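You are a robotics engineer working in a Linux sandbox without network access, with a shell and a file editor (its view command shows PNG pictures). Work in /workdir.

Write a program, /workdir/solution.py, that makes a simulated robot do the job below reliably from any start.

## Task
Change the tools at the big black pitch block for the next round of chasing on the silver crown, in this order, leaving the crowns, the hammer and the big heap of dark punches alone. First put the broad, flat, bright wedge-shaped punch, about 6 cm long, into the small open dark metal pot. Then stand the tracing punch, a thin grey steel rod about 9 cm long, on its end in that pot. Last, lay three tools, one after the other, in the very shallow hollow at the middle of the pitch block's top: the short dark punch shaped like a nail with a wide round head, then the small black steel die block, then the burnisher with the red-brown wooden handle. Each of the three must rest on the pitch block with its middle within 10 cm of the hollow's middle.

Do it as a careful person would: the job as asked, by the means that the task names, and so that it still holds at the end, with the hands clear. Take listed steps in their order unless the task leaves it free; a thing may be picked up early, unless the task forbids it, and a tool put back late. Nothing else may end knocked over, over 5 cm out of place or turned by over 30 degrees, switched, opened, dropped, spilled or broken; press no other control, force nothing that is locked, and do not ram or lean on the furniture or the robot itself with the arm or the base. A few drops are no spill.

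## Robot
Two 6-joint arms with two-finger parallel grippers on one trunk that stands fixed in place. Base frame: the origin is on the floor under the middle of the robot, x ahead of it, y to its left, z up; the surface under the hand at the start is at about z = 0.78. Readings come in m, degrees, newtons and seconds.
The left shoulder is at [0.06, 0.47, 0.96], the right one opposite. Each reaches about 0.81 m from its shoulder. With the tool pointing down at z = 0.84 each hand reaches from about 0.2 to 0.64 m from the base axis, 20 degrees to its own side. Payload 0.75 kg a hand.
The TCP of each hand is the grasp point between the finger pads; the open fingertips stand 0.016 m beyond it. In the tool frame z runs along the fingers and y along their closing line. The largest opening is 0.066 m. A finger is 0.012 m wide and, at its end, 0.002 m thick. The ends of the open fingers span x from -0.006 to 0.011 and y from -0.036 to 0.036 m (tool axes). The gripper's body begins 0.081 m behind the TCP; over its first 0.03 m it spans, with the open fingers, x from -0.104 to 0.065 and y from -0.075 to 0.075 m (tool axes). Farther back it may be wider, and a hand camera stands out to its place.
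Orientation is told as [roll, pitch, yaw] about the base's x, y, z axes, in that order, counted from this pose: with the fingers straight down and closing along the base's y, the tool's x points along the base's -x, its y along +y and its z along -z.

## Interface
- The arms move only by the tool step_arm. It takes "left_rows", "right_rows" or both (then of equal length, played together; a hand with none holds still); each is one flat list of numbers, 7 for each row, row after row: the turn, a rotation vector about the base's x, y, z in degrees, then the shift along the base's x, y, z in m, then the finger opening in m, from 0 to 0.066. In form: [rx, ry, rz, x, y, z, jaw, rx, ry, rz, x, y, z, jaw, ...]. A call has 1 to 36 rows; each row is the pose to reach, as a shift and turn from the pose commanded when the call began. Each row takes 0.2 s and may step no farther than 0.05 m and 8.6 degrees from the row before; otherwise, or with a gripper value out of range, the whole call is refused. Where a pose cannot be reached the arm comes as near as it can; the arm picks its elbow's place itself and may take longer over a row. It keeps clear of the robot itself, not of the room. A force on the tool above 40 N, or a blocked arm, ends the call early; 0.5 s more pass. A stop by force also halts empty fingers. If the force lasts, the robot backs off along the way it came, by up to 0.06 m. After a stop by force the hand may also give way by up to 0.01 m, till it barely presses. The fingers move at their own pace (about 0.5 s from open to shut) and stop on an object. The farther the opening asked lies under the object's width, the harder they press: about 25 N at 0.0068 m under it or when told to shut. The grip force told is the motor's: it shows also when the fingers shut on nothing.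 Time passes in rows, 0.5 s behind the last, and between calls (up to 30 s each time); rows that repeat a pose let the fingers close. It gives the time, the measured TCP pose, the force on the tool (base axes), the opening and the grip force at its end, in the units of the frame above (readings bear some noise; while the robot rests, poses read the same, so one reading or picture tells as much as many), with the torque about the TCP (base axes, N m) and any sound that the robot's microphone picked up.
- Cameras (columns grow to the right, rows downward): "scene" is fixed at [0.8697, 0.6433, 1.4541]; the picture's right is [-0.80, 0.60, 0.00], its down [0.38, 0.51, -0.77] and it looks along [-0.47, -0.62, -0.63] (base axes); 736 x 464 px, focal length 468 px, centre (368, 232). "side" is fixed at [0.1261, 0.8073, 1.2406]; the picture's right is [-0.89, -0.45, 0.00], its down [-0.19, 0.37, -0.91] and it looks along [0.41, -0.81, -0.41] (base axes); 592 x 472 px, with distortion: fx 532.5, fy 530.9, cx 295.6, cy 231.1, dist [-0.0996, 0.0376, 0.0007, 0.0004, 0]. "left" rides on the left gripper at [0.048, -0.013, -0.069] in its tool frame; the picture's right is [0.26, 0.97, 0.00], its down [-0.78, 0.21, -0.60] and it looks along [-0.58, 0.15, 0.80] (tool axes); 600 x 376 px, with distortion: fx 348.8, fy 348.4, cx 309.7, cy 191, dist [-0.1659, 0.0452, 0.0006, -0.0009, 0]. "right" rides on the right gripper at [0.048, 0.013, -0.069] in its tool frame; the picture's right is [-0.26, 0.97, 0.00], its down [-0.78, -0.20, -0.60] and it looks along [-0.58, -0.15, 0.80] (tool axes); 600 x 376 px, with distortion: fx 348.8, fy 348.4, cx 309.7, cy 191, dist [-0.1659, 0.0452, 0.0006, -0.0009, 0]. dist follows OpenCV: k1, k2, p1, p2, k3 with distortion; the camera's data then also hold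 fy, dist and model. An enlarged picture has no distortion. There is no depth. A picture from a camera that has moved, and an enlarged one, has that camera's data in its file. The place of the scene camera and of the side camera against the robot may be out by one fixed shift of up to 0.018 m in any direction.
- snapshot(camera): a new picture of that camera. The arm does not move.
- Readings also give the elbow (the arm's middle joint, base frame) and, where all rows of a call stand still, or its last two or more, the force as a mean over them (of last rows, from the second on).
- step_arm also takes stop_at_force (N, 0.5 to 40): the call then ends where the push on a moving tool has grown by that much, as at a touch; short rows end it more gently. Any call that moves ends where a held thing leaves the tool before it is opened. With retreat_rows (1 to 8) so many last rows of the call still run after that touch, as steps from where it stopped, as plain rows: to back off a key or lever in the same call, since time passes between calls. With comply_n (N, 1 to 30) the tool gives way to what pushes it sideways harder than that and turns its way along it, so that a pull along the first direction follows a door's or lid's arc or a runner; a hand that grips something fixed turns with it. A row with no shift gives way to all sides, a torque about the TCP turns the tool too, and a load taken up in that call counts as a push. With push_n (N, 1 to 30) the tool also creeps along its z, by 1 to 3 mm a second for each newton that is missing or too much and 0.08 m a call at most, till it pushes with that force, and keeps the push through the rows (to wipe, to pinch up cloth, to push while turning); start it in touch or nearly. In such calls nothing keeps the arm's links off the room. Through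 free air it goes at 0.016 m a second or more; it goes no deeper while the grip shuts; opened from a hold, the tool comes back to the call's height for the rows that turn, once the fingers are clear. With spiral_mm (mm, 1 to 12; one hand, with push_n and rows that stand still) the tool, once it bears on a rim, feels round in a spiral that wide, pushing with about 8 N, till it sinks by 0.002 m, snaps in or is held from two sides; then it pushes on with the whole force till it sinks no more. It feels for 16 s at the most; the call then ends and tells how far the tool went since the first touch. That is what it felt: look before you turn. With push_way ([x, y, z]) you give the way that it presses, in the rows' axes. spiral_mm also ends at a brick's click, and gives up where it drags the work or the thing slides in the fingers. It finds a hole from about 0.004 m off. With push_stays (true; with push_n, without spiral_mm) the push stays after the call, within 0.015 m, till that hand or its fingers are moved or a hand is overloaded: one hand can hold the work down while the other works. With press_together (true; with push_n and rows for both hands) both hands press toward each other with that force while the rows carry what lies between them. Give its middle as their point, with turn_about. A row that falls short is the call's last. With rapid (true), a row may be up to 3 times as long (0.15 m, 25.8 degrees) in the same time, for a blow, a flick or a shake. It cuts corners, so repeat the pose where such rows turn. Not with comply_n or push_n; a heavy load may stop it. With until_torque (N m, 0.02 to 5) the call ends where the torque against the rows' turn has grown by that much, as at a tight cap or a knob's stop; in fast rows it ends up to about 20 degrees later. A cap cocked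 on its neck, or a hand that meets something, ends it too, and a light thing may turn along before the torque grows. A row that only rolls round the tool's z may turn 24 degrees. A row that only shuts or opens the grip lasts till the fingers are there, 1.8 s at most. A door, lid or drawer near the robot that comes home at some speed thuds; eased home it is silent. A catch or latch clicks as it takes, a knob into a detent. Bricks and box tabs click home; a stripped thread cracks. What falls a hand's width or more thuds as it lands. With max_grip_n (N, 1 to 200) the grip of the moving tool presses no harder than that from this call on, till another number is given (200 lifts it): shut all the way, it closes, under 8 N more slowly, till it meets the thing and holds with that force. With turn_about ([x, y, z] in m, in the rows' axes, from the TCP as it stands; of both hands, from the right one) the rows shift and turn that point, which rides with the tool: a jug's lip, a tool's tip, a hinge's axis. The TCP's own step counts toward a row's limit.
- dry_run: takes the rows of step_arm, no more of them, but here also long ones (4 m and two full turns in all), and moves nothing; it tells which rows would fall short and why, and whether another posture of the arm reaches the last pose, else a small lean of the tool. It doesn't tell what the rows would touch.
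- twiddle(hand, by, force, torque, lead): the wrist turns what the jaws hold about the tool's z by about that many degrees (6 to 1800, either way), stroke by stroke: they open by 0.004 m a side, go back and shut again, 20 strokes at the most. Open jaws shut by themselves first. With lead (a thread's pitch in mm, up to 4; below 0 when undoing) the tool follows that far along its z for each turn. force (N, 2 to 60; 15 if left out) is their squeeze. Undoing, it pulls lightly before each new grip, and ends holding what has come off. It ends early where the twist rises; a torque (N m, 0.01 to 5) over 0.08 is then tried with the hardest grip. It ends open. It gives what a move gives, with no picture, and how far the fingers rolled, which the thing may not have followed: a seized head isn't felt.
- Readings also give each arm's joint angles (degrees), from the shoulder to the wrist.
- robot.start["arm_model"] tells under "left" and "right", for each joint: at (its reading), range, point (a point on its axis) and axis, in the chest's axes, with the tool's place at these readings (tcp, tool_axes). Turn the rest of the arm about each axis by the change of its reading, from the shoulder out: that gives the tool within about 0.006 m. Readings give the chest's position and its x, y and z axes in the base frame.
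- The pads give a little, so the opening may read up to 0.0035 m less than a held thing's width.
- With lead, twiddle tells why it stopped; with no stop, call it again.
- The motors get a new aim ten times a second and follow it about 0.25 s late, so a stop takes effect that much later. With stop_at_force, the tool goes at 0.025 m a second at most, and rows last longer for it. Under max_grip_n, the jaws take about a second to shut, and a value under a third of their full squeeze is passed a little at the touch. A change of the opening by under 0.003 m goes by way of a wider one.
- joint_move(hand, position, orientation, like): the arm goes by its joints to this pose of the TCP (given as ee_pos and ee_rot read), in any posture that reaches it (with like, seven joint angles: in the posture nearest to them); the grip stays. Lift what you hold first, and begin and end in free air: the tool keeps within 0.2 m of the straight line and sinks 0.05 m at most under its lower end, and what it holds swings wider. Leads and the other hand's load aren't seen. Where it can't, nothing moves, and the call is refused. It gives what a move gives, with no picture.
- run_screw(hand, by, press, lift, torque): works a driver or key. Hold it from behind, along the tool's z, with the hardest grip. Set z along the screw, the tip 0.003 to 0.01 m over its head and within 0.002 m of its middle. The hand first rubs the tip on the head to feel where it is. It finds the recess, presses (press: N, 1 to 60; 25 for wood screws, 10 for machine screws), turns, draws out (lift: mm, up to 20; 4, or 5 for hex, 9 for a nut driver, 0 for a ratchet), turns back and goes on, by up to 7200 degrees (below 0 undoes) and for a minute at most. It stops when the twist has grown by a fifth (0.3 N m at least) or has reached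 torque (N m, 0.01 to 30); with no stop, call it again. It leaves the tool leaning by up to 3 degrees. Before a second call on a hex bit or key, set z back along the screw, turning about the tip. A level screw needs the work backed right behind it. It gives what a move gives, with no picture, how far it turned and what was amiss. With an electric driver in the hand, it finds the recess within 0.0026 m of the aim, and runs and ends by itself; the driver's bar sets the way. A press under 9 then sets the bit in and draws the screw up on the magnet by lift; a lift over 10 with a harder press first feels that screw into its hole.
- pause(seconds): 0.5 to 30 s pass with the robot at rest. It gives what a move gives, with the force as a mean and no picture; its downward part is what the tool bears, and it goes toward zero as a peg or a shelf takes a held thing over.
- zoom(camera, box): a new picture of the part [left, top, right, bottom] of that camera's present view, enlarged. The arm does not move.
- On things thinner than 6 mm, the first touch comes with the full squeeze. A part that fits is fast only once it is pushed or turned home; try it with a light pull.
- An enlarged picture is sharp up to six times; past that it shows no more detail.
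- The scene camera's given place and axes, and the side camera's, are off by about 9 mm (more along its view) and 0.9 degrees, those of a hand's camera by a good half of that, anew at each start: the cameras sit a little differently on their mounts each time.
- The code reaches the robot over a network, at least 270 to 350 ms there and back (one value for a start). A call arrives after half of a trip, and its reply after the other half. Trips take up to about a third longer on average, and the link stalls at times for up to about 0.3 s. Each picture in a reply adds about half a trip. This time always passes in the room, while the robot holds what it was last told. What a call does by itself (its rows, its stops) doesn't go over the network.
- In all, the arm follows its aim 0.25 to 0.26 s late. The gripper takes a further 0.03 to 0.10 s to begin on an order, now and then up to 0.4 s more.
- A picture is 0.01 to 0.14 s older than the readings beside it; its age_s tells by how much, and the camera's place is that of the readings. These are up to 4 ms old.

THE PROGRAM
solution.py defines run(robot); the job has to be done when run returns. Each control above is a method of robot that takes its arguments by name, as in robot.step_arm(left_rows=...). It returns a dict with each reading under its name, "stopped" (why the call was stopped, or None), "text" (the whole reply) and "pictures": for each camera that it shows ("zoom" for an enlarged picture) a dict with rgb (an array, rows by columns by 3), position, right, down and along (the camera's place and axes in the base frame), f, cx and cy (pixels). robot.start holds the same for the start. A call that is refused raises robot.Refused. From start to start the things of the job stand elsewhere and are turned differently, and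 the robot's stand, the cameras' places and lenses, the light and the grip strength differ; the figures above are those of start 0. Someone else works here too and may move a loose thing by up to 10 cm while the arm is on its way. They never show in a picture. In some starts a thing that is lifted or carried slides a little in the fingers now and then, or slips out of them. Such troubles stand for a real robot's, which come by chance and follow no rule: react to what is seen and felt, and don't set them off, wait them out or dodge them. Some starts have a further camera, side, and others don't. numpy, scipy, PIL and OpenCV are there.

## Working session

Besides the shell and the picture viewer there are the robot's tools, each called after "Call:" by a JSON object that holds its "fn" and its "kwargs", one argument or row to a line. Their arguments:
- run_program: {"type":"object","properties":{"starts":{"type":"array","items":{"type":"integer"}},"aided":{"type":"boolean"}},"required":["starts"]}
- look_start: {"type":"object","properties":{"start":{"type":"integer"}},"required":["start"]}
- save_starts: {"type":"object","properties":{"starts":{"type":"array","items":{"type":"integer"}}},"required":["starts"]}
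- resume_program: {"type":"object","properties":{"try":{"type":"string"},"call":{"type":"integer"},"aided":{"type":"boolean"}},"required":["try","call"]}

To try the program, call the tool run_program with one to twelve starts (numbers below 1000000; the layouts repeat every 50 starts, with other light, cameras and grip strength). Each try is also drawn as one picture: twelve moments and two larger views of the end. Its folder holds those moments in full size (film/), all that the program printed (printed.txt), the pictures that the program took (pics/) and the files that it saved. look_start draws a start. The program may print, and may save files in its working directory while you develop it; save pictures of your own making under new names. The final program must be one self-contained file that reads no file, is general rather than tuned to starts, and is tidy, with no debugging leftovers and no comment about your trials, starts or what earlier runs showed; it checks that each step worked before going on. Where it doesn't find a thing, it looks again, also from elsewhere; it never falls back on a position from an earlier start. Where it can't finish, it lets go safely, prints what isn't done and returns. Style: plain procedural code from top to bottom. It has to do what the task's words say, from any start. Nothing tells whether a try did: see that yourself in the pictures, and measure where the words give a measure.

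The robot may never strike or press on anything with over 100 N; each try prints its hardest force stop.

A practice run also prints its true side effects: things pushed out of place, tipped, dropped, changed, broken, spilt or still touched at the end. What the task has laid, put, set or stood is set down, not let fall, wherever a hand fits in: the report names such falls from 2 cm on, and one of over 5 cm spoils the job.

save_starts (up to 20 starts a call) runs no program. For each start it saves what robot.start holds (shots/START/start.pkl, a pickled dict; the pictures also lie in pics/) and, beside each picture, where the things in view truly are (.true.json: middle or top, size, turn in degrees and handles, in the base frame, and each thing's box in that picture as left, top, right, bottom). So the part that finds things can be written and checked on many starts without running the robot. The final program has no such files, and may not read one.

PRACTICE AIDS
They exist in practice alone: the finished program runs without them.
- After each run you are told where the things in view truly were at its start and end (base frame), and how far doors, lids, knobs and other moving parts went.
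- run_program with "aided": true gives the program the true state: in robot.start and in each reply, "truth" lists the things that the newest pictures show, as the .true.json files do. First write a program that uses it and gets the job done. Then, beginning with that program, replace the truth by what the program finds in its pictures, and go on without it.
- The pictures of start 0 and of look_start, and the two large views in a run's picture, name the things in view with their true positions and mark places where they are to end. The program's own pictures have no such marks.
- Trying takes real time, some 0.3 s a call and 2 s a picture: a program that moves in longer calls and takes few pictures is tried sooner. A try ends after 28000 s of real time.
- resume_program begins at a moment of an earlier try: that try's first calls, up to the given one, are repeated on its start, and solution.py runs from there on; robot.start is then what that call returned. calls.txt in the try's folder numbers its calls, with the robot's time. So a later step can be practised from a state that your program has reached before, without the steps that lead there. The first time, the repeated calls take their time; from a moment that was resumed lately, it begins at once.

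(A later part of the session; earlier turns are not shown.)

```bash
cd /workdir && ls && wc -l src/*.py && cat src/a_motion.py
```

```text
R.pkl
exp
obs.pkl
pics
runs
shots
solution.py
src
start0
tools
view
  167 src/a_motion.py
  307 src/b_vision.py
  134 src/c_plan.py
  175 src/d_scene.py
  246 src/e_job.py
 1029 total
"""Changes the chasing tools at the pitch block: two punches into the pot, three tools into the hollow."""
from types import SimpleNamespace

import cv2
import numpy as np
from scipy import ndimage
from scipy.optimize import least_squares, minimize
from scipy.spatial import cKDTree
from scipy.spatial.transform import Rotation

UP = np.array([0.0, 0.0, 1.0])
TOOL_DOWN = np.diag([-1.0, 1.0, -1.0])
TOOL_AHEAD = np.array([[0.0, 0.0, 1.0], [0.0, 1.0, 0.0], [-1.0, 0.0, 0.0]])
JOINT_LOW = np.array([-120.0, 12.0, 16.0, -125.0, 14.0, -168.0])
JOINT_HIGH = np.array([120.0, 150.0, 150.0, 125.0, 119.0, 168.0])
JAW_OPEN = 0.066
FINGERTIP = np.array([0.0025, 0.0, 0.016])


# ---------------------------------------------------------------- arms

def turn(names, *degrees):
    """Rotation matrices for turns about the named axes, each about the axis as turned so far."""
    result = np.eye(3)
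    for name, angle in zip(names, degrees):
        i = "xyz".index(name)
        j, k = (i + 1) % 3, (i + 2) % 3
        cos, sin = np.cos(np.radians(angle)), np.sin(np.radians(angle))
        step = np.zeros(np.shape(angle) + (3, 3))
        step[..., i, i], step[..., j, j], step[..., k, k], step[..., k, j], step[..., j, k] = 1, cos, cos, sin, -sin
        result = result @ step
    return result


def turned(axes, vectors):
    return (axes @ np.asarray(vectors)[..., None])[..., 0]


def back(axes):
    return np.swapaxes(axes, -1, -2)


def length(vectors):
    return np.linalg.norm(vectors, axis=-1)


def combinations(*choices):
    return [grid.ravel() for grid in np.meshgrid(*choices, indexing="ij")]


def tool_axes(heading, tilt, roll=0.0):
    """Fingers tilted from straight down toward a heading, then rolled about themselves."""
    return turn("zyz", heading, -np.asarray(tilt), roll) @ TOOL_DOWN


def forward(arm, q):
    """TCP and tool axes for the angles q = (heading, upper arm's rise, elbow's bend, forearm roll, wrist pitch, roll)."""
    upper = turn("zy", q[..., 0], -q[..., 1])
    fore = upper @ turn("y", q[..., 2])
    axes = fore @ turn("xyx", q[..., 3], q[..., 4], q[..., 5]) @ TOOL_AHEAD
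    return arm.shoulder + arm.links[0] * upper[..., 0] + arm.links[1] * fore[..., 0] + arm.links[2] * axes[..., 2], axes


def inverse(arm, pos, axes):
    """The angles that reach these poses with the elbow up and the wrist bent down."""
    upper, fore, hand = arm.links
    wrist = pos - hand * axes[..., 2] - arm.shoulder
    span = length(wrist)
    heading = np.degrees(np.arctan2(wrist[..., 1], wrist[..., 0]))
    bend = np.arccos(np.clip((span ** 2 - upper ** 2 - fore ** 2) / (2 * upper * fore), -1, 1))
    rise = np.degrees(np.arcsin(wrist[..., 2] / span) + np.arctan2(fore * np.sin(bend), upper + fore * np.cos(bend)))
    bend = np.degrees(bend)
    m = back(turn("zy", heading, bend - rise)) @ axes @ TOOL_AHEAD.T
    wrist_angles = np.degrees([np.arctan2(m[..., 1, 0], -m[..., 2, 0]), np.arccos(np.clip(m[..., 0, 0], -1, 1)),
                               np.arctan2(m[..., 0, 1], m[..., 0, 2])])
    return np.stack([heading, rise, bend, *wrist_angles], -1)


def joint_margin(q):
    return np.minimum(q - JOINT_LOW, JOINT_HIGH - q).min(-1)


def make_arm(robot, name):
    """An arm's state. Its errors are six joint offsets, then the turn and the shift of its camera; calibrate finds them."""
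    model, pic = robot.start["arm_model"][name], robot.start["pictures"][name]
    shoulder, elbow, wrist = (np.array(model["point"][i]) for i in (1, 3, 5))
    arm = SimpleNamespace(robot=robot, name=name, side=1 if name == "left" else -1, shoulder=shoulder + robot.start["chest position"],
                          links=length([elbow - shoulder, wrist - elbow, model["tcp"] - wrist]), errors=np.zeros(12),
                          jaw=JAW_OPEN, held=None)
    read_arm(arm, robot.start)
    arm.camera_axes = arm.axes.T @ np.array([pic["right"], pic["down"], pic["along"]]).T
    arm.camera_told = arm.axes.T @ (pic["position"] - arm.pos)
    arm.camera_pos = arm.camera_told
    command_present_pose(arm)
    return arm


def read_arm(arm, reply):
    axes = turn("zyx", *reply[arm.name + "_ee_rot"][::-1]) @ TOOL_DOWN
    arm.told = inverse(arm, np.array(reply[arm.name + "_ee_pos"]), axes)
    arm.width = reply[arm.name + "_grip_width"]
    arm.push = reply[arm.name + "_ft_force"][2]
    correct_arm(arm)


def correct_arm(arm):
    arm.q = arm.told + arm.errors[:6]
    arm.pos, arm.axes = forward(arm, arm.q)


def command_present_pose(arm):
    """Rows count from the pose last commanded, so that pose has to be a known one."""
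    arm.sent = arm.told.copy()
    pos, axes = forward(arm, arm.sent)
    angles = Rotation.from_matrix(axes @ TOOL_DOWN).as_euler("xyz", degrees=True)
    read_arm(arm, arm.robot.joint_move(hand=arm.name, position=pos.tolist(), orientation=angles.tolist()))


def send(arm, aims, jaw):
    """Plays joint aims as rows. Returns whether all of them ran."""
    for first in range(0, len(aims), 36):
        part = aims[first:first + 36]
        (pos, axes), (from_pos, from_axes) = forward(arm, part), forward(arm, arm.sent)
        spin = Rotation.from_matrix(axes @ from_axes.T).as_rotvec(degrees=True)
        rows = np.c_[spin, pos - from_pos, np.full(len(pos), jaw)]
        reply = arm.robot.step_arm(**{arm.name + "_rows": rows.ravel().tolist()})
        read_arm(arm, reply)
        arm.jaw, arm.sent = jaw, part[-1]
        if reply["stopped"] or any("out of reach" in key for key in reply):
            print("The %s arm stopped: %s" % (arm.name, reply["stopped"] or "out of reach"))
            command_present_pose(arm)
            return False
    return True


def friction_lead(arm, q, way):
    """How far each joint's aim must lie ahead of it for it to move the given way, in degrees."""
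    reach = length((forward(arm, q)[0] - arm.shoulder)[:2])
    return np.where(way > 0, [0.14, 0.05 + 4.3 * reach, 0.0, 0.15, 0.3, 0.15], [-0.14, reach - 0.4, -0.75, -0.25, -0.45, -0.15])


def follow(arm, path, jaw=None, step=0.035):
    """Runs through joint angles in rows of at most one step, making up for the joints' friction."""
    aims, at = [arm.sent], arm.q
    for q in path:
        moving = np.abs(q - at) > 0.1
        aims.append(np.where(moving, q - arm.errors[:6] + friction_lead(arm, q, q - at), aims[-1]))
        at = np.where(moving, q, at)
    aims = np.array(aims)
    pos, axes = forward(arm, aims)
    spin = np.degrees(Rotation.from_matrix(axes[1:] @ back(axes[:-1])).magnitude())
    cost = np.max([length(np.diff(pos, axis=0)) / step, spin / 7.0, np.abs(np.diff(aims, axis=0)).max(1) / 9.0], 0)
    time = np.r_[0, np.cumsum(cost + 1e-6)]
    ticks = np.linspace(0, time[-1], int(time[-1]) + 2)[1:]
    rows = np.array([np.interp(ticks, time, aims[:, j]) for j in range(6)]).T
    return send(arm, np.r_[rows, rows[-1:]], arm.jaw if jaw is None else jaw)


def go_straight(arm, pos, axes, jaw=None, step=0.02):
    share = np.linspace(0, 1, 11)[1:, None]
    spin = Rotation.from_matrix(axes @ arm.axes.T).as_rotvec()
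    path = inverse(arm, arm.pos + share * (pos - arm.pos), Rotation.from_rotvec(share * spin).as_matrix() @ arm.axes)
    return follow(arm, np.clip(path, JOINT_LOW - 4, JOINT_HIGH + 4), jaw, step)


def set_jaw(arm, jaw):
    return send(arm, np.array([arm.sent] * 4), jaw)
```

```bash
cd /workdir && cat src/b_vision.py
```

```text
# ---------------------------------------------------------------- shapes

BENCH = 0.78
HOLLOW = 0.843
BLOCK_TOP = 0.851
POT_RADIUS, POT_HEIGHT, POT_DEPTH = 0.031, 0.055, 0.051
ROUND = [(1, 0.2), (0.85, 0.57), (0.57, 0.85), (0.2, 1)]
SQUARE = [(1, 0.65), (0.75, 1)]
BLOCK_RADII = np.array([201, 200, 196, 194, 196, 200, 206, 215, 226, 240, 259, 274, 270, 254, 245, 243, 246, 254, 262,
                        274, 290, 304, 308, 301, 290, 276, 264, 238, 208, 196, 199, 207, 207, 206, 205, 204, 201]) / 1000
BLOCK_INSETS, BLOCK_LEVELS = np.array([0, 0.0005, 0.005, 0.016, 0.034, 0.06]), np.array([BENCH, 0.803, 0.815, 0.83, 0.841, BLOCK_TOP])


def loft(sections, corners, droop=0.0):
    """A lying tool's surface as rings of points, from (place along it, half width, half height) in mm; its tip is at +x."""
    ring = np.array([(a * y, b * z) for y, z in corners for a in (-1, 1) for b in (-1, 1)])
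    rings = np.array([np.c_[np.full(len(ring), x), ring * (w, h)] for x, w, h in sections]) / 1000
    return rings @ turn("y", droop).T


def pot_rings():
    """The pot's outside about the middle of its rim."""
    rim = turn("z", np.arange(0, 360, 10))[:, :, 0] * (POT_RADIUS + 0.002)
    return np.array([rim, rim - POT_HEIGHT * UP])


def block_rings():
    """The pitch block as upright sections that run outward from the middle of its hollow."""
    radii = np.c_[BLOCK_RADII[:, None] - BLOCK_INSETS, np.zeros(len(BLOCK_RADII))]
    spokes = turn("z", np.linspace(0, 360, len(BLOCK_RADII)))[:, None, :, 0]
    return spokes * radii[..., None] + np.r_[BLOCK_LEVELS, HOLLOW][:, None] * UP


SHAPES = {
    "pot": pot_rings(),
    "broad punch": loft([(-31, 6, 2.5), (-29, 9.5, 4.5), (-27, 7.5, 3), (-3, 6.8, 3), (12, 8.6, 2), (31, 9.3, 0.7)], SQUARE, 2),
    "tracing punch": loft([(-40, 3, 2.5), (-38, 5.3, 4.5), (-35, 4, 3), (15, 3.9, 3), (40, 3, 1)], SQUARE, 2),
    "nail punch": loft([(-14.5, 2, 2), (-12.8, 5.5, 5.5), (-10.5, 7.6, 7.6), (-7.5, 3.5, 3.5), (5, 3.5, 3.5), (14.5, 1.7, 1.7)], ROUND, 12),
    "die block": loft([(-11.5, 8.3, 6.8), (-10.3, 9.5, 8), (10.3, 9.5, 8), (11.5, 8.3, 6.8)], SQUARE),
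    "burnisher": loft([(-78.5, 5, 5), (-73, 10, 10), (-48, 10, 10), (2, 7, 7)], ROUND, 3),
}


def placed(rings, pose):
    """Points of a shape that lies at pose = (x, y, z, yaw)."""
    return rings @ turn("z", pose[3]).T + pose[:3]


def inside_block(block, points):
    """How far points lie inside the block's outline, seen from above; below zero outside it."""
    offset = points[..., :2] - block[:2]
    angle = np.degrees(np.arctan2(offset[..., 1], offset[..., 0])) - block[3]
    return np.interp(angle % 360, np.linspace(0, 360, len(BLOCK_RADII)), BLOCK_RADII) - length(offset)


def in_hollow(block, points):
    return (np.abs((points[..., :2] - block[:2]) @ turn("z", block[3])[:2, :2]) < (0.045, 0.085)).all(-1)


def ground(block, points):
    """The height of the bench or the block under points."""
    if block is None:
        return np.full(points.shape[:-1], BENCH)
    return np.where(in_hollow(block, points), HOLLOW, np.interp(inside_block(block, points), BLOCK_INSETS, BLOCK_LEVELS))


# ---------------------------------------------------------------- pictures

def take_view(arm):
    return make_view(arm, arm.robot.snapshot(camera=arm.name)["pictures"][arm.name])


def make_view(arm, pic):
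    """A hand camera's picture with the joint readings that go with it."""
    axes = np.array([pic["right"], pic["down"], pic["along"]]).T @ arm.camera_axes.T
    view = SimpleNamespace(arm=arm, told=inverse(arm, pic["position"] - axes @ arm.camera_told, axes), jaw=arm.width,
                           rgb=pic["rgb"].astype(np.float32), dist=np.array(pic["dist"]) * [1, 1, 0, 0, 0],
                           matrix=np.array([[pic["f"], 0, pic["cx"] - 0.5], [0, pic["fy"], pic["cy"] - 0.5], [0, 0, 1]]))
    correct_view(view)
    return view


def camera_pose(arm, told, errors):
    pos, axes = forward(arm, told + errors[:6])
    return pos + axes @ (arm.camera_pos + errors[9:] / 1000), axes @ turn("xyz", *errors[6:9]) @ arm.camera_axes


def correct_view(view):
    """Brings a view's camera pose up to date with the calibration, and masks the fingers out."""
    view.pos, view.axes = camera_pose(view.arm, view.told, view.arm.errors)
    pos, axes = forward(view.arm, view.told + view.arm.errors[:6])
    hidden = sum(fill(project(view, pos + finger_rings(view.jaw, side) @ axes.T), view.rgb.shape[:2]) for side in (-1, 1))
    view.clear = 1 - cv2.dilate((hidden > 0).astype(np.float32), disc(6))


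def finger_rings(jaw, side):
    return FINGERTIP + np.array([[(x * (0.005 + 0.25 * b), side * (jaw / 2 + y * (0.002 + 0.45 * b)), -b) for x in (-1, 1) for y in (0, 1)]
                                 for b in np.arange(0, 0.075, 0.01)])


def project(view, points):
    """Pixels of points; those behind or far beside the camera land outside the picture."""
    local = (points - view.pos) @ view.axes
    flat = np.clip(local[..., :2] / np.maximum(local[..., 2:], 1e-6), -3, 3)
    r2 = np.minimum((flat ** 2).sum(-1, keepdims=True), 2.0)
    return flat * (1 + view.dist[0] * r2 + view.dist[1] * r2 ** 2) * np.diag(view.matrix)[:2] + view.matrix[:2, 2]


def onto(view, points, z):
    """Where the camera's lines of sight through these points meet a level plane."""
    return view.pos[:2] + (points[..., :2] - view.pos[:2]) * (z - view.pos[2]) / (points[..., 2:] - view.pos[2])


def sample(view, image, points):
    return cv2.remap(image, project(view, points).astype(np.float32), None, cv2.INTER_LINEAR)


def level_grid(centre, half, z, cell):
    steps = np.arange(-half, half, cell)
    return np.stack(np.broadcast_arrays(centre[0] + steps, centre[1] + steps[:, None], z), -1)


def disc(radius):
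    size = 2 * max(int(round(radius)), 1) + 1
    return cv2.getStructuringElement(cv2.MORPH_ELLIPSE, (size, size))


def fill(rings, size):
    """The silhouette of a shape whose rings are given in pixels."""
    fine = (np.clip(rings, -3000, 3000) * 2 + 0.5) * 16
    canvas = np.zeros(np.multiply(size, 2), np.uint8)
    for pair in np.concatenate([fine[:-1], fine[1:]], 1).astype(np.int32):
        cv2.fillConvexPoly(canvas, cv2.convexHull(pair), 255, cv2.LINE_8, 4)
    return cv2.resize(canvas, tuple(size[::-1]), interpolation=cv2.INTER_AREA).astype(np.float32) / 255


def lightness(view):
    """Brightness as a share of the bench's."""
    grey = view.rgb.mean(-1)
    return grey / max(float(np.percentile(grey, 95)), 140.0)


def cue(view, name, on_block):
    """How much each pixel looks like the thing: red for the handle, darker than the bench, or yellower than the pitch."""
    red, green, blue = np.moveaxis(np.log(view.rgb + 8), -1, 0)
    if name == "burnisher":
        return (red - green) / 0.4
    if on_block:
        return ((red + green) / 2 - blue) / 0.1
    return -np.maximum(lightness(view), 0.42) / 0.5


def likeness(shape, image):
    """The correlation of a silhouette with a cue, lessened where the cue's contrast is faint."""
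    if len(shape) < 20:
        return 0.0
    shape, image = shape - shape.mean(), image - image.mean()
    return float(shape @ image / (np.sqrt((shape @ shape) * (image @ image + 0.012 * len(image))) + 1e-9))


def fit_silhouette(view, image, shape_at, start, steps, cost=lambda values: 0.0):
    """Varies the values that place a shape till it covers the cue best.

    The result tells the likeness, the values, the share of the shape's place that is in sight, and the likeness
    over wider surroundings, which is low where the match is only a piece of something larger.
    """
    points = shape_at(start)
    band = min(0.005 * view.matrix[0, 0] / length(points.mean((0, 1)) - view.pos), 12)
    pixels = project(view, points).reshape(-1, 2)
    low = np.clip(pixels.min(0) - 3 * band - 4, -40, 700).astype(int)
    size = (np.clip(pixels.max(0) + 3 * band + 4, -39, 701).astype(int) - low)[::-1]
    image, clear = (cv2.warpAffine(a, np.c_[np.eye(2), -low], tuple(size[::-1].tolist())) for a in (image, view.clear))
    draw = lambda values: fill(project(view, shape_at(values)) - low, size)
    around = lambda shape, width: cv2.dilate(shape, disc(width)) > 0.5
    near = around(draw(start), band) & (clear > 0.99)
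    result = minimize(lambda values: cost(values) - likeness(draw(values)[near], image[near]), start, method="Nelder-Mead",
                      options=dict(initial_simplex=np.r_[[start], start + steps], maxfev=25 * len(start), xatol=1, fatol=4e-4))
    shape = draw(result.x)
    wide = around(shape, 2.5 * band) & (clear > 0.99)
    return SimpleNamespace(score=-result.fun, pose=result.x, seen=clear[around(shape, band / 2)].sum() / max(around(shape, band / 2).sum(), 1),
                           alone=likeness(shape[wide], image[wide]), view=view)


def likely_poses(view, image, rings, grid, allowed, count):
    """The best matches of a lying shape's silhouette on a level grid, over all yaws."""
    weight = ((sample(view, view.clear, grid) > 0.99) & allowed & (length(grid - view.pos) < 0.6)).astype(np.float32)
    if weight.sum() < 50:
        return []
    plan, cell, middle = sample(view, image, grid) * weight, grid[0, 1, 0] - grid[0, 0, 0], np.median(grid[weight > 0], 0)
    offset = (rings[..., 0].max() + rings[..., 0].min()) / 2 * np.array([1, 0, 0])
    best, yaws = np.zeros_like(plan), np.zeros_like(plan)
    for yaw in np.arange(0, 180, min(0.8 / np.ptp(rings[..., 0]), 30)):
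        outline = (onto(view, placed(rings - offset, np.r_[middle, yaw]), middle[2]) - middle[:2]) / cell
        half = int(min(np.abs(outline).max(), 70) + 0.005 / cell) + 1
        shape = fill(outline + half, (2 * half + 1,) * 2)
        near = cv2.dilate((shape > 0.3).astype(np.float32), disc(0.005 / cell))
        count_near, count_in, sum_near, sum_in, squares = (
            cv2.filter2D(a, -1, b, borderType=cv2.BORDER_CONSTANT) + 1e-3
            for a, b in ((weight, near), (weight, shape), (plan, near), (plan, shape), (plan * plan, near)))
        spread = (count_in - count_in ** 2 / count_near) * (squares - sum_near ** 2 / count_near + 0.012 * count_near)
        score = (sum_in - count_in * sum_near / count_near) / np.sqrt(np.maximum(spread, 1e-3))
        score = np.where((count_in > 0.7 * shape.sum()) & (count_near > 0.6 * near.sum()), score, 0)
        yaws, best = np.where(score > best, yaw, yaws), np.maximum(score, best)
    peaks = np.argwhere((best == ndimage.maximum_filter(best, int(0.04 / cell))) & (best > 0.35))
    peaks = sorted(map(tuple, peaks), key=lambda peak: -best[peak])[:count]
    return [[np.r_[grid[peak] - turn("z", yaw) @ offset, yaw] for yaw in (yaws[peak], yaws[peak] + 180)] for peak in peaks]


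def fit_lying(view, image, name, starts):
    """Fits a lying thing from the better of some starting poses."""
    rings, z = SHAPES[name], starts[0][2]

    def refine(pose):
        steps = np.array([[0.002, 0, 0, 0], [0, 0.002, 0, 0], [*(pose[:3] - view.pos) * 0.03, 0], [0, 0, 0, 0.25 / np.ptp(rings[..., 0])]])
        return fit_silhouette(view, image, lambda p: placed(rings, p), pose, steps, lambda p: (max(abs(p[2] - z) - 0.014, 0) / 0.03) ** 2)

    return refine(max(map(refine, starts), key=lambda match: match.score).pose)


def fit_rim(view, middle):
    """Fits the inner edge of the pot's rim. Returns the share of it that was found, and its middle."""
    spokes = turn("z", np.arange(0, 360, 4))[:, :, 0]
    light = cv2.GaussianBlur(np.log(view.rgb.mean(-1) + 10), (0, 0), 0.6)
    z = middle[2]
    for reach in (0.006, 0.004, 0.003):
        points = middle + spokes[:, None] * (POT_RADIUS + np.arange(-reach, reach, 0.0002))[:, None]
        rise = ndimage.gaussian_filter1d(sample(view, light, points), 1.5, axis=1, order=1, mode="nearest")
        first = np.argmax((rise > 0.55 * rise.max(1, keepdims=True)) & (rise >= np.roll(rise, -1, 1)), 1)
        seen = (sample(view, view.clear, points).min(1) > 0.99) & (rise.max(1) > 0.012)
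        if seen.sum() < 15:
            return 0.0, middle
        edge = points[np.arange(len(spokes)), first][seen]
        misses = lambda m: length(onto(view, edge, m[2]) - m[:2]) - POT_RADIUS
        middle = least_squares(lambda m: np.r_[misses(m), (m[2] - z) * 0.02], middle, loss="cauchy", f_scale=0.0004).x
    return np.sum(np.abs(misses(middle)) < 0.0009) / len(spokes), middle


def detect(block, view, name, on_block, centre, half):
    """The matches of a thing within a square of the bench or of the block's top."""
    rings, wide = SHAPES[name], half > 0.08
    z = (BLOCK_TOP if on_block else BENCH) - rings[..., 2].min()
    grid = level_grid(centre, half + 0.6 * np.ptp(rings[..., 0]), z, 0.002 if wide else 0.0012)
    inside = -np.ones(grid.shape[:2]) if block is None else inside_block(block, grid)
    image = cue(view, name, on_block)
    matches = []
    for starts in likely_poses(view, image, rings, grid, inside > (0.025 if wide else 0.005) if on_block else inside < 0.01, 3 if wide else 2):
        if name == "die block":
            starts[1][3] -= 90
        match = fit_lying(view, image, name, starts[:1] if name == "pot" else starts)
        if name == "pot" and match.score > 0.5:
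            match.alone, match.pose[:3] = fit_rim(view, match.pose[:3])
        matches.append(match)
    return matches


def find_fingertips(arm, views):
    """Places the camera against the fingertips, which are the pixels that stay dark in all of the open hand's views."""
    grey = np.max([view.rgb.mean(-1) for view in views], 0)
    pixels = np.stack(np.indices(grey.shape)[::-1], -1).reshape(-1, 1, 2).astype(np.float32)
    flat = cv2.undistortPoints(pixels, views[0].matrix, views[0].dist).reshape(grey.shape + (2,))
    sight = np.dstack([flat, np.ones_like(grey)]) @ arm.camera_axes.T
    sight /= sight[..., 2:]
    labels, _ = ndimage.label(grey < 0.55 * np.percentile(grey, 85))
    tips = []
    for side, corner in ((-1, labels[-100:, :100]), (1, labels[-100:, -100:])):
        finger = sight[labels == np.bincount(corner.ravel(), minlength=2)[1:].argmax() + 1]
        tips.append(finger[np.argmax(finger[:, 0] - 0.5 * side * finger[:, 1])])
    found = FINGERTIP + (0.005, 0, 0) - np.mean(tips, 0) * views[0].jaw / max(tips[1][1] - tips[0][1], 0.01)
    if length(found - arm.camera_told) < 0.014:
        arm.camera_pos = found
    for view in views:
        correct_view(view)


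def find_block(views, block=None):
    """Fits the block's outline to the dark parts of the views. Returns the middle of its hollow and its yaw as a pose."""
    darks = [np.tanh((0.55 - lightness(view)) * 8) for view in views]
    if block is None:
        grid, around = level_grid((0.55, 0), 0.6, 0.81, 0.006), level_grid((0, 0), 0.363, 0.81, 0.006)
        weights = [sample(view, view.clear, grid) / length(grid - view.pos) ** 4 for view in views]
        plan = sum(sample(view, dark, grid) * w for view, dark, w in zip(views, darks, weights)) / (sum(weights) + 2)
        matches = []
        for yaw in range(0, 360, 6):
            inside = inside_block(np.array([0, 0, 0, yaw]), around)
            score = cv2.filter2D(plan, -1, np.sign(inside) * (np.abs(inside) < 0.03), borderType=cv2.BORDER_CONSTANT)
            matches.append((score.max(), *grid.reshape(-1, 3)[score.argmax(), :2], 0, yaw))
        block = np.array(max(matches)[1:])
    rings = block_rings()
    for band in (12, 6):
        draw = lambda view, pose: fill(project(view, placed(rings, pose)) / 2, np.array(view.clear.shape) // 2)
        edges = [(cv2.morphologyEx(draw(view, block), cv2.MORPH_GRADIENT, disc(band)) > 0.5) & (view.clear[::2, ::2] > 0) for view in views]
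        misfit = lambda p: -sum(draw(view, np.insert(p, 2, 0))[edge] @ dark[::2, ::2][edge] for view, edge, dark in zip(views, edges, darks))
        start = np.delete(block, 2)
        block = np.insert(minimize(misfit, start, method="Nelder-Mead", options=dict(
            initial_simplex=np.r_[[start], start + np.diag([0.006, 0.006, 2])], maxfev=60)).x, 2, 0)
    return block


def find_specks(block, views):
    """Points of the small bright things that lie in and around the hollow."""
    grid = level_grid(block, 0.1, HOLLOW, 0.001)
    shine = [cv2.dilate(cv2.morphologyEx(sample(view, np.log(view.rgb[..., :2].mean(-1) + 20), grid), cv2.MORPH_TOPHAT, disc(5)), disc(3))
             for view in views]
    shine = np.ma.masked_array(shine, [sample(view, view.clear, grid) < 0.99 for view in views])
    return grid[(np.ma.median(shine, 0).filled(0) > 0.58) & in_hollow(block, grid)][::8]
```

```bash
cd /workdir && cat src/c_plan.py src/d_scene.py
```

```text
# ---------------------------------------------------------------- room for the hand

HAND_BODY = np.transpose(combinations([-0.104, -0.05, 0.01, 0.065], [-0.075, -0.025, 0.025, 0.075], [-0.081, -0.15]))
HAND_BODY = np.r_[HAND_BODY, [[0.052, 0, -0.06]]]


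def fingertip_corners(jaw):
    return FINGERTIP + np.transpose(combinations([-0.005, 0.005], [-jaw / 2 - 0.002, jaw / 2 + 0.002], [0]))


def carried(pos, axes, points):
    """Points that ride with the tool, in the base frame."""
    return pos[..., None, :] + points @ back(axes)


def held_points(held):
    return held.pos + surface_points(held.name) @ held.axes.T


def surface_points(name):
    rings = SHAPES[name]
    if name == "burnisher":
        rings = np.r_[rings, [rings[-1] * (0, 0.2, 0.2) + (0.078, 0, -0.005)]]
    steps = [np.linspace(a, b, int(length(a[0] - b[0]) / 0.008) + 2) for a, b in zip(rings[:-1, ::2], rings[1:, ::2])]
    return np.concatenate(steps).reshape(-1, 3)


def headroom(job, points):
    """How far the lowest of some points stays above the block, the pot with its punches, and flat things on the bench."""
    if job.block is None:
        return points[..., 2].min(-1) - 0.87
    roof = np.where(inside_block(job.block, points) > -0.012, 0.859, 0.802)
    if "pot" in job.things:
        roof = np.where(length(points[..., :2] - job.things["pot"].pose[:2]) < 0.055, 0.865, roof)
    return (points[..., 2] - roof).min(-1)


def obstacles(job, near, but):
    """Points on the block's sides and on the loose things around a place."""
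    angles = np.arange(0, 360, 2.0)
    radii = np.interp(angles, np.linspace(0, 360, len(BLOCK_RADII)), BLOCK_RADII)[:, None] - BLOCK_INSETS[:4]
    clouds = [placed(turn("z", angles)[:, None, :, 0] * radii[..., None] + BLOCK_LEVELS[:4, None] * UP, job.block).reshape(-1, 3), job.specks]
    clouds += [placed(surface_points(name), thing.pose) for name, thing in job.things.items() if name != but]
    clouds += [job.things["pot"].pose[:3] + stance.points for stance in job.potted.values()]
    points = np.concatenate(clouds)
    return points[length(points - near) < 0.2]


def hand_gap(pos, axes, jaw, points):
    """How far the fingers and the hand's body stay from obstacle points."""
    x, y, z = np.moveaxis((points - pos[..., None, :]) @ axes, -1, 0)
    behind = FINGERTIP[2] - z
    outside = lambda *sides: length(np.maximum(np.stack(sides, -1), 0)) + np.minimum(np.max(sides, 0), 0)
    fingers = outside(-behind, np.abs(x - FINGERTIP[0]) - 0.005 - 0.25 * behind, np.abs(y) - jaw / 2 - 0.002 - 0.45 * behind, behind - 0.1)
    body = outside(z + 0.081, x - 0.065, -0.104 - x, np.abs(y) - 0.075, -0.25 - z)
    return np.minimum(fingers, body - 0.005).min(-1, initial=1.0)


def shortfall(value, wanted, least):
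    """A cost that is nil from the wanted value up, 1 at the least one, and endless below it."""
    return np.where(value < least, np.inf, (np.maximum(wanted - value, 0) / (wanted - least)) ** 2)


def reach_cost(arm, *poses):
    """The cost of some poses that follow each other closely, by the joints' room."""
    qs = np.array([inverse(arm, pos, axes) for pos, axes in poses])
    return np.where(np.ptp(qs, axis=0).max(-1) < 90, shortfall(joint_margin(qs).min(0), 14, 0), np.inf)


def hand_cost(job, pos, axes, jaw, points):
    return (3 * shortfall(hand_gap(pos, axes, jaw, points), 0.018, 0.002)
            + shortfall(headroom(job, carried(pos, axes, HAND_BODY)), 0.02, 0.002))


def cheapest(costs, count):
    order = np.argsort(costs)[:count]
    return order[np.isfinite(costs[order])]


def travel(job, arm, pos, axes, jaw=None):
    """Goes up, across and down to a pose, as high as the hand and its load need."""
    points = np.r_[HAND_BODY, fingertip_corners(JAW_OPEN), held_points(arm.held) if arm.held else np.zeros((0, 3))]
    share = np.linspace(0, 1, 31)[:, None]

    def upright(at, facing):
        lift = np.clip(0.88 - carried(at, facing, points)[:, 2].min(), 0, 0.11)
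        return np.clip(inverse(arm, at + share[::5] * lift * UP, facing), JOINT_LOW - 4, JOINT_HIGH + 4)

    rise, sink = upright(arm.pos, arm.axes), upright(pos, axes)[::-1]
    for bump in range(0, 33, 2):
        across = rise[-1] + share * (sink[0] - rise[-1]) + np.sin(np.pi * share) * [0, bump, 0, 0, 0, 0]
        room = headroom(job, carried(*forward(arm, across), points))
        if room.min() >= min(room[0], room[-1], 0.025) - 0.003:
            break
    return follow(arm, np.r_[rise[1:], across[1:], sink[1:]], jaw, 0.025 if arm.held else 0.04)


def park(job, arm):
    """Takes an arm to its own side, clear of the bench and of the other arm."""
    pos = arm.shoulder + (0.27, -0.03 * arm.side, 0.08)
    if length(arm.pos - pos) > 0.03:
        travel(job, arm, pos, tool_axes(0, 10))


def free_way(job, arm):
    park(job, job.arms[arm is job.arms[0]])


def viewpoint(job, arm, target, distance, roll=None):
    """The cost and the pose of the best place from which the hand's camera looks steeply at a target."""
    outward = np.degrees(np.arctan2(*(target - arm.shoulder)[1::-1]))
    heading, tilt, rolls = combinations(outward + np.arange(-60, 61, 20), np.arange(-20, 56, 7.5), np.arange(-160, 181, 20))
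    axes = tool_axes(heading, tilt, rolls)
    sight = axes @ ((-0.28, 0.07 * arm.side, 0.96) if arm.held else (-0.47, 0.12 * arm.side, 0.87))
    pos = target - distance * sight - axes @ arm.camera_pos
    q = inverse(arm, pos, axes)
    cost = (5 * (1 + sight[:, 2]) + np.abs(q - arm.q).max(-1) / 150 + shortfall(joint_margin(q), 12, 0)
            + shortfall(headroom(job, carried(pos, axes, np.r_[HAND_BODY, fingertip_corners(JAW_OPEN)])), 0.04, 0.02)
            + shortfall(length(pos[:, :2]), 0.33, 0.27) + (0 if roll is None else np.abs(q[:, 5] - roll) / 25))
    best = np.argmin(cost)
    return cost[best], pos[best], axes[best]


def look_at(job, arm, target, distance, roll=None):
    """Takes a view of a target, from farther off where there is no room. Returns None if it is out of reach."""
    for farther in (0, 0.06, 0.14):
        cost, pos, axes = viewpoint(job, arm, np.array(target), distance + farther, roll)
        if np.isfinite(cost):
            free_way(job, arm)
            travel(job, arm, pos, axes, JAW_OPEN)
            return take_view(arm)
    return None


# ---------------------------------------------------------------- where things are

ERROR_SPREAD = np.array([1.2, 0.8, 0.9, 2.5, 1.6, 2.2, 0.5, 0.5, 0.5, 1.0, 0.7, 1.5])


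def rest_height(job, name, point):
    return float(ground(job.block, point)) - SHAPES[name][..., 2].min()


def off_sight(view, seen, point):
    """How far a point lies from the line of sight through a seen one."""
    return length(np.cross(point[:3] - view.pos, seen[:3] - view.pos)) / length(seen[:3] - view.pos)


def note(job, name, match, gate):
    """Adds a sighting to a thing's record; a thing that is not where it was gets a new record."""
    thing, view, pose = job.things.get(name), match.view, match.pose
    if thing is None or off_sight(view, pose, thing.pose) > gate:
        z = rest_height(job, name, pose[:3])
        thing = job.things[name] = SimpleNamespace(name=name, pose=np.r_[onto(view, pose[:3], z), z, pose[3]], sightings=[])
        job.records.append(thing)
    thing.sightings.append(SimpleNamespace(view=view, score=match.score, place=(pose[:3] - view.pos) @ view.axes,
                                           way=turn("z", pose[3])[:, 0] @ view.axes))


def calibrate(job):
    """Finds the errors of the arms, and the places of the things, with which all lines of sight meet."""
    seen = [[(i, s) for i, thing in enumerate(job.records) for s in thing.sightings if s.view.arm is arm] for arm in job.arms]
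    seen = [(np.array([i for i, _ in pairs], int), np.reshape([s.view.told for _, s in pairs], (-1, 6)),
             np.reshape([s.place for _, s in pairs], (-1, 3))) for pairs in seen]
    heights = np.array([rest_height(job, thing.name, thing.pose[:3]) for thing in job.records])
    doubts = np.array([0.0008 if ground(job.block, thing.pose[:3]) == BENCH else 0.005 for thing in job.records])
    usual = np.array([[-20, 70, 95, 0, 65, 0], [0, 50, 70, 0, 45, 0], [20, 70, 95, 0, 65, 0]])

    def misfit(values):
        places = values[24:].reshape(-1, 3) / 1000
        terms = [(places[:, 2] - heights) / doubts]
        for arm, errors, (index, told, local) in zip(job.arms, values[:24].reshape(2, 12), seen):
            pos, axes = camera_pose(arm, told, errors)
            expected, distance = turned(back(axes), places[index] - pos), length(local)[:, None]
            terms += [(expected[:, :2] * local[:, 2:] / expected[:, 2:] - local[:, :2]) / (0.0005 + 0.003 * distance),
                      (length(expected) / distance[:, 0] - 1) / 0.07, errors / ERROR_SPREAD,
                      (forward(arm, usual + errors[:6])[0] - forward(arm, usual)[0]) / 0.007]
        return np.concatenate([term.ravel() for term in terms])

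    values = np.concatenate([arm.errors for arm in job.arms] + [thing.pose[:3] * 1000 for thing in job.records])
    for loss in ("soft_l1", "cauchy"):
        values = least_squares(misfit, values, loss=loss, f_scale=2.0, ftol=1e-3, max_nfev=20).x
    for arm, errors in zip(job.arms, values[:24].reshape(2, 12)):
        arm.errors = errors
        correct_arm(arm)
    for thing, place in zip(job.records, values[24:].reshape(-1, 3) / 1000):
        settle_pose(thing, place)


def settle_pose(thing, place):
    """Sets a thing on its newest line of sight, with its tip the way that most sightings say."""
    ways = []
    for sighting in thing.sightings:
        pos, axes = camera_pose(sighting.view.arm, sighting.view.told, sighting.view.arm.errors)
        ways.append(axes @ sighting.way * sighting.score ** 4 / length(sighting.place))
    sight = axes @ sighting.place / length(sighting.place)
    way = ways[-1] * np.sign(np.sum(ways, 0) @ ways[-1])
    thing.pose = np.r_[pos + sight * (sight @ (place - pos)), np.degrees(np.arctan2(way[1], way[0]))]


def spot_of(job, name, match):
    return onto(match.view, match.pose[:3], rest_height(job, name, match.pose[:3]))


def seek(job, view, name, centre, half):
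    """The fair matches of a thing in a view around a place, on the bench or on the block, the best first."""
    grounds = [False]
    if job.block is not None and name != "pot":
        inside = inside_block(job.block, np.asarray(centre))
        grounds = [on_block for on_block in (False, True) if (inside if on_block else -inside) > -half]
    matches = [match for on_block in grounds for match in detect(job.block, view, name, on_block, centre, half)]
    return sorted((match for match in matches if is_fair(name, match, half > 0.08)), key=lambda match: -match.score)


def is_fair(name, match, wide):
    if name == "pot":
        return match.score > 0.5 and match.alone > (0.5 if wide else 0.35)
    return match.score > 0.62 and match.seen > (0.85 if wide else 0.7) and (match.alone > 0.6 or not wide)


def is_another(job, name, match):
    """Whether a match lies on another thing, or another of the steel tools fits it better."""
    if name in ("pot", "burnisher"):
        return False
    middle = match.pose[:3]
    for other, thing in job.things.items():
        if other in ("pot", "burnisher") and min(off_sight(match.view, middle, p) for p in placed(surface_points(other), thing.pose)) < 0.008:
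            return True
    rivals = [rival for other in SHAPES if other not in (name, "pot", "burnisher", *job.potted)
              for rival in seek(job, match.view, other, spot_of(job, name, match), 0.015)]
    return any(rival.score > match.score and off_sight(match.view, middle, rival.pose) < 0.025 for rival in rivals)


def survey(job):
    """Looks over the bench with both hands, calibrates them on what they see, and finds the block and the tools."""
    over_bench, over_block = [], []
    for arm in job.arms[::-1]:
        spots = [(0.44, 0.1, 0), (0.64, 0.1, 0), (0.55, 0.08, 80), (0.48, 0.1, 150), (0.64, 0.1, -80), (0.5, 0.08, -150)]
        views = [look_at(job, arm, (x, arm.shoulder[1] - y * arm.side, BENCH), 0.34, roll * arm.side) for x, y, roll in spots]
        views = [view for view in views if view]
        find_fingertips(arm, views)
        over_bench += views
        spots = [(0.5, 0.04, 0.42, -150), (0.48, 0.05, 0.3, -60), (0.5, 0.0, 0.36, 20)]
        over_block += filter(None, [look_at(job, arm, (x, y * arm.side, BLOCK_TOP), far, roll * arm.side) for x, y, far, roll in spots])
    for names, on_block, views in ((("burnisher", "pot", "nail punch", "die block"), False, over_bench),
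                                   (("broad punch", "tracing punch"), True, over_block)):
        for name in names:
            first_sightings(job, name, on_block, views)
        if job.records:
            calibrate(job)
        for view in over_bench + over_block:
            correct_view(view)
        job.block = find_block(over_bench + over_block, job.block)
    job.specks = find_specks(job.block, over_block)


def first_sightings(job, name, on_block, views):
    """Takes the place at which the most views agree on a thing."""
    matches = [match for view in views for match in
               detect(job.block, view, name, on_block, (0.55, 0 if on_block else view.arm.shoulder[1] * 0.85), 0.27) if is_fair(name, match, True)]
    matches.sort(key=lambda match: -match.score)
    spots = [spot_of(job, name, match) for match in matches]
    groups = [{id(match.view): match for match, at in zip(matches[::-1], spots[::-1]) if length(at - spot) < 0.045} for spot in spots]
    groups = [sorted(group.values(), key=lambda match: -match.score) for group in groups]
    for group in sorted(groups, key=lambda group: -sum(match.score - 0.55 for match in group)):
        if not is_another(job, name, group[0]):
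            for match in group:
                note(job, name, match, np.inf)
            return


def see(job, view, name):
    """Finds a thing in a view at or near its last place and brings its pose up to date. Returns whether it was there."""
    place = job.things[name].pose
    for half in (0.02, 0.13) if view else ():
        for match in seek(job, view, name, place, half):
            if off_sight(view, match.pose, place) < 0.008 or not is_another(job, name, match):
                note(job, name, match, 0.01)
                calibrate(job)
                return True
    return False


def arm_for(job, place):
    return min(job.arms, key=lambda arm: length(arm.shoulder[:2] - place[:2]))


def search(job, name, last_place):
    """Looks for a thing, first around its last place and then all over. Returns whether a close look confirmed it."""
    spots = np.transpose(combinations([0.4, 0.62], [-0.55, -0.35, -0.12, 0.12, 0.35, 0.52]))
    spots = spots[np.argsort(length(spots - last_place[:2]))]
    dismissed = np.zeros((0, 2))
    for count, spot in enumerate([last_place[:2], last_place[:2], *spots]):
        arm = arm_for(job, spot)
        view = look_at(job, arm, np.r_[spot, ground(job.block, spot)], 0.3, (-120, 0)[count % 2] * arm.side)
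        for match in seek(job, view, name, spot, 0.2)[:3] if view else ():
            place = spot_of(job, name, match)
            if length(dismissed - place).min(initial=1) < 0.015 or is_another(job, name, match):
                continue
            close = look_at(job, arm_for(job, place), np.r_[place, match.pose[2]], 0.19)
            for second in seek(job, close, name, place, 0.02)[:1] if close else ():
                if second.score > 0.7 and not is_another(job, name, second):
                    note(job, name, second, 0)
                    calibrate(job)
                    return True
            dismissed = np.r_[dismissed, [place]]
    return False
```

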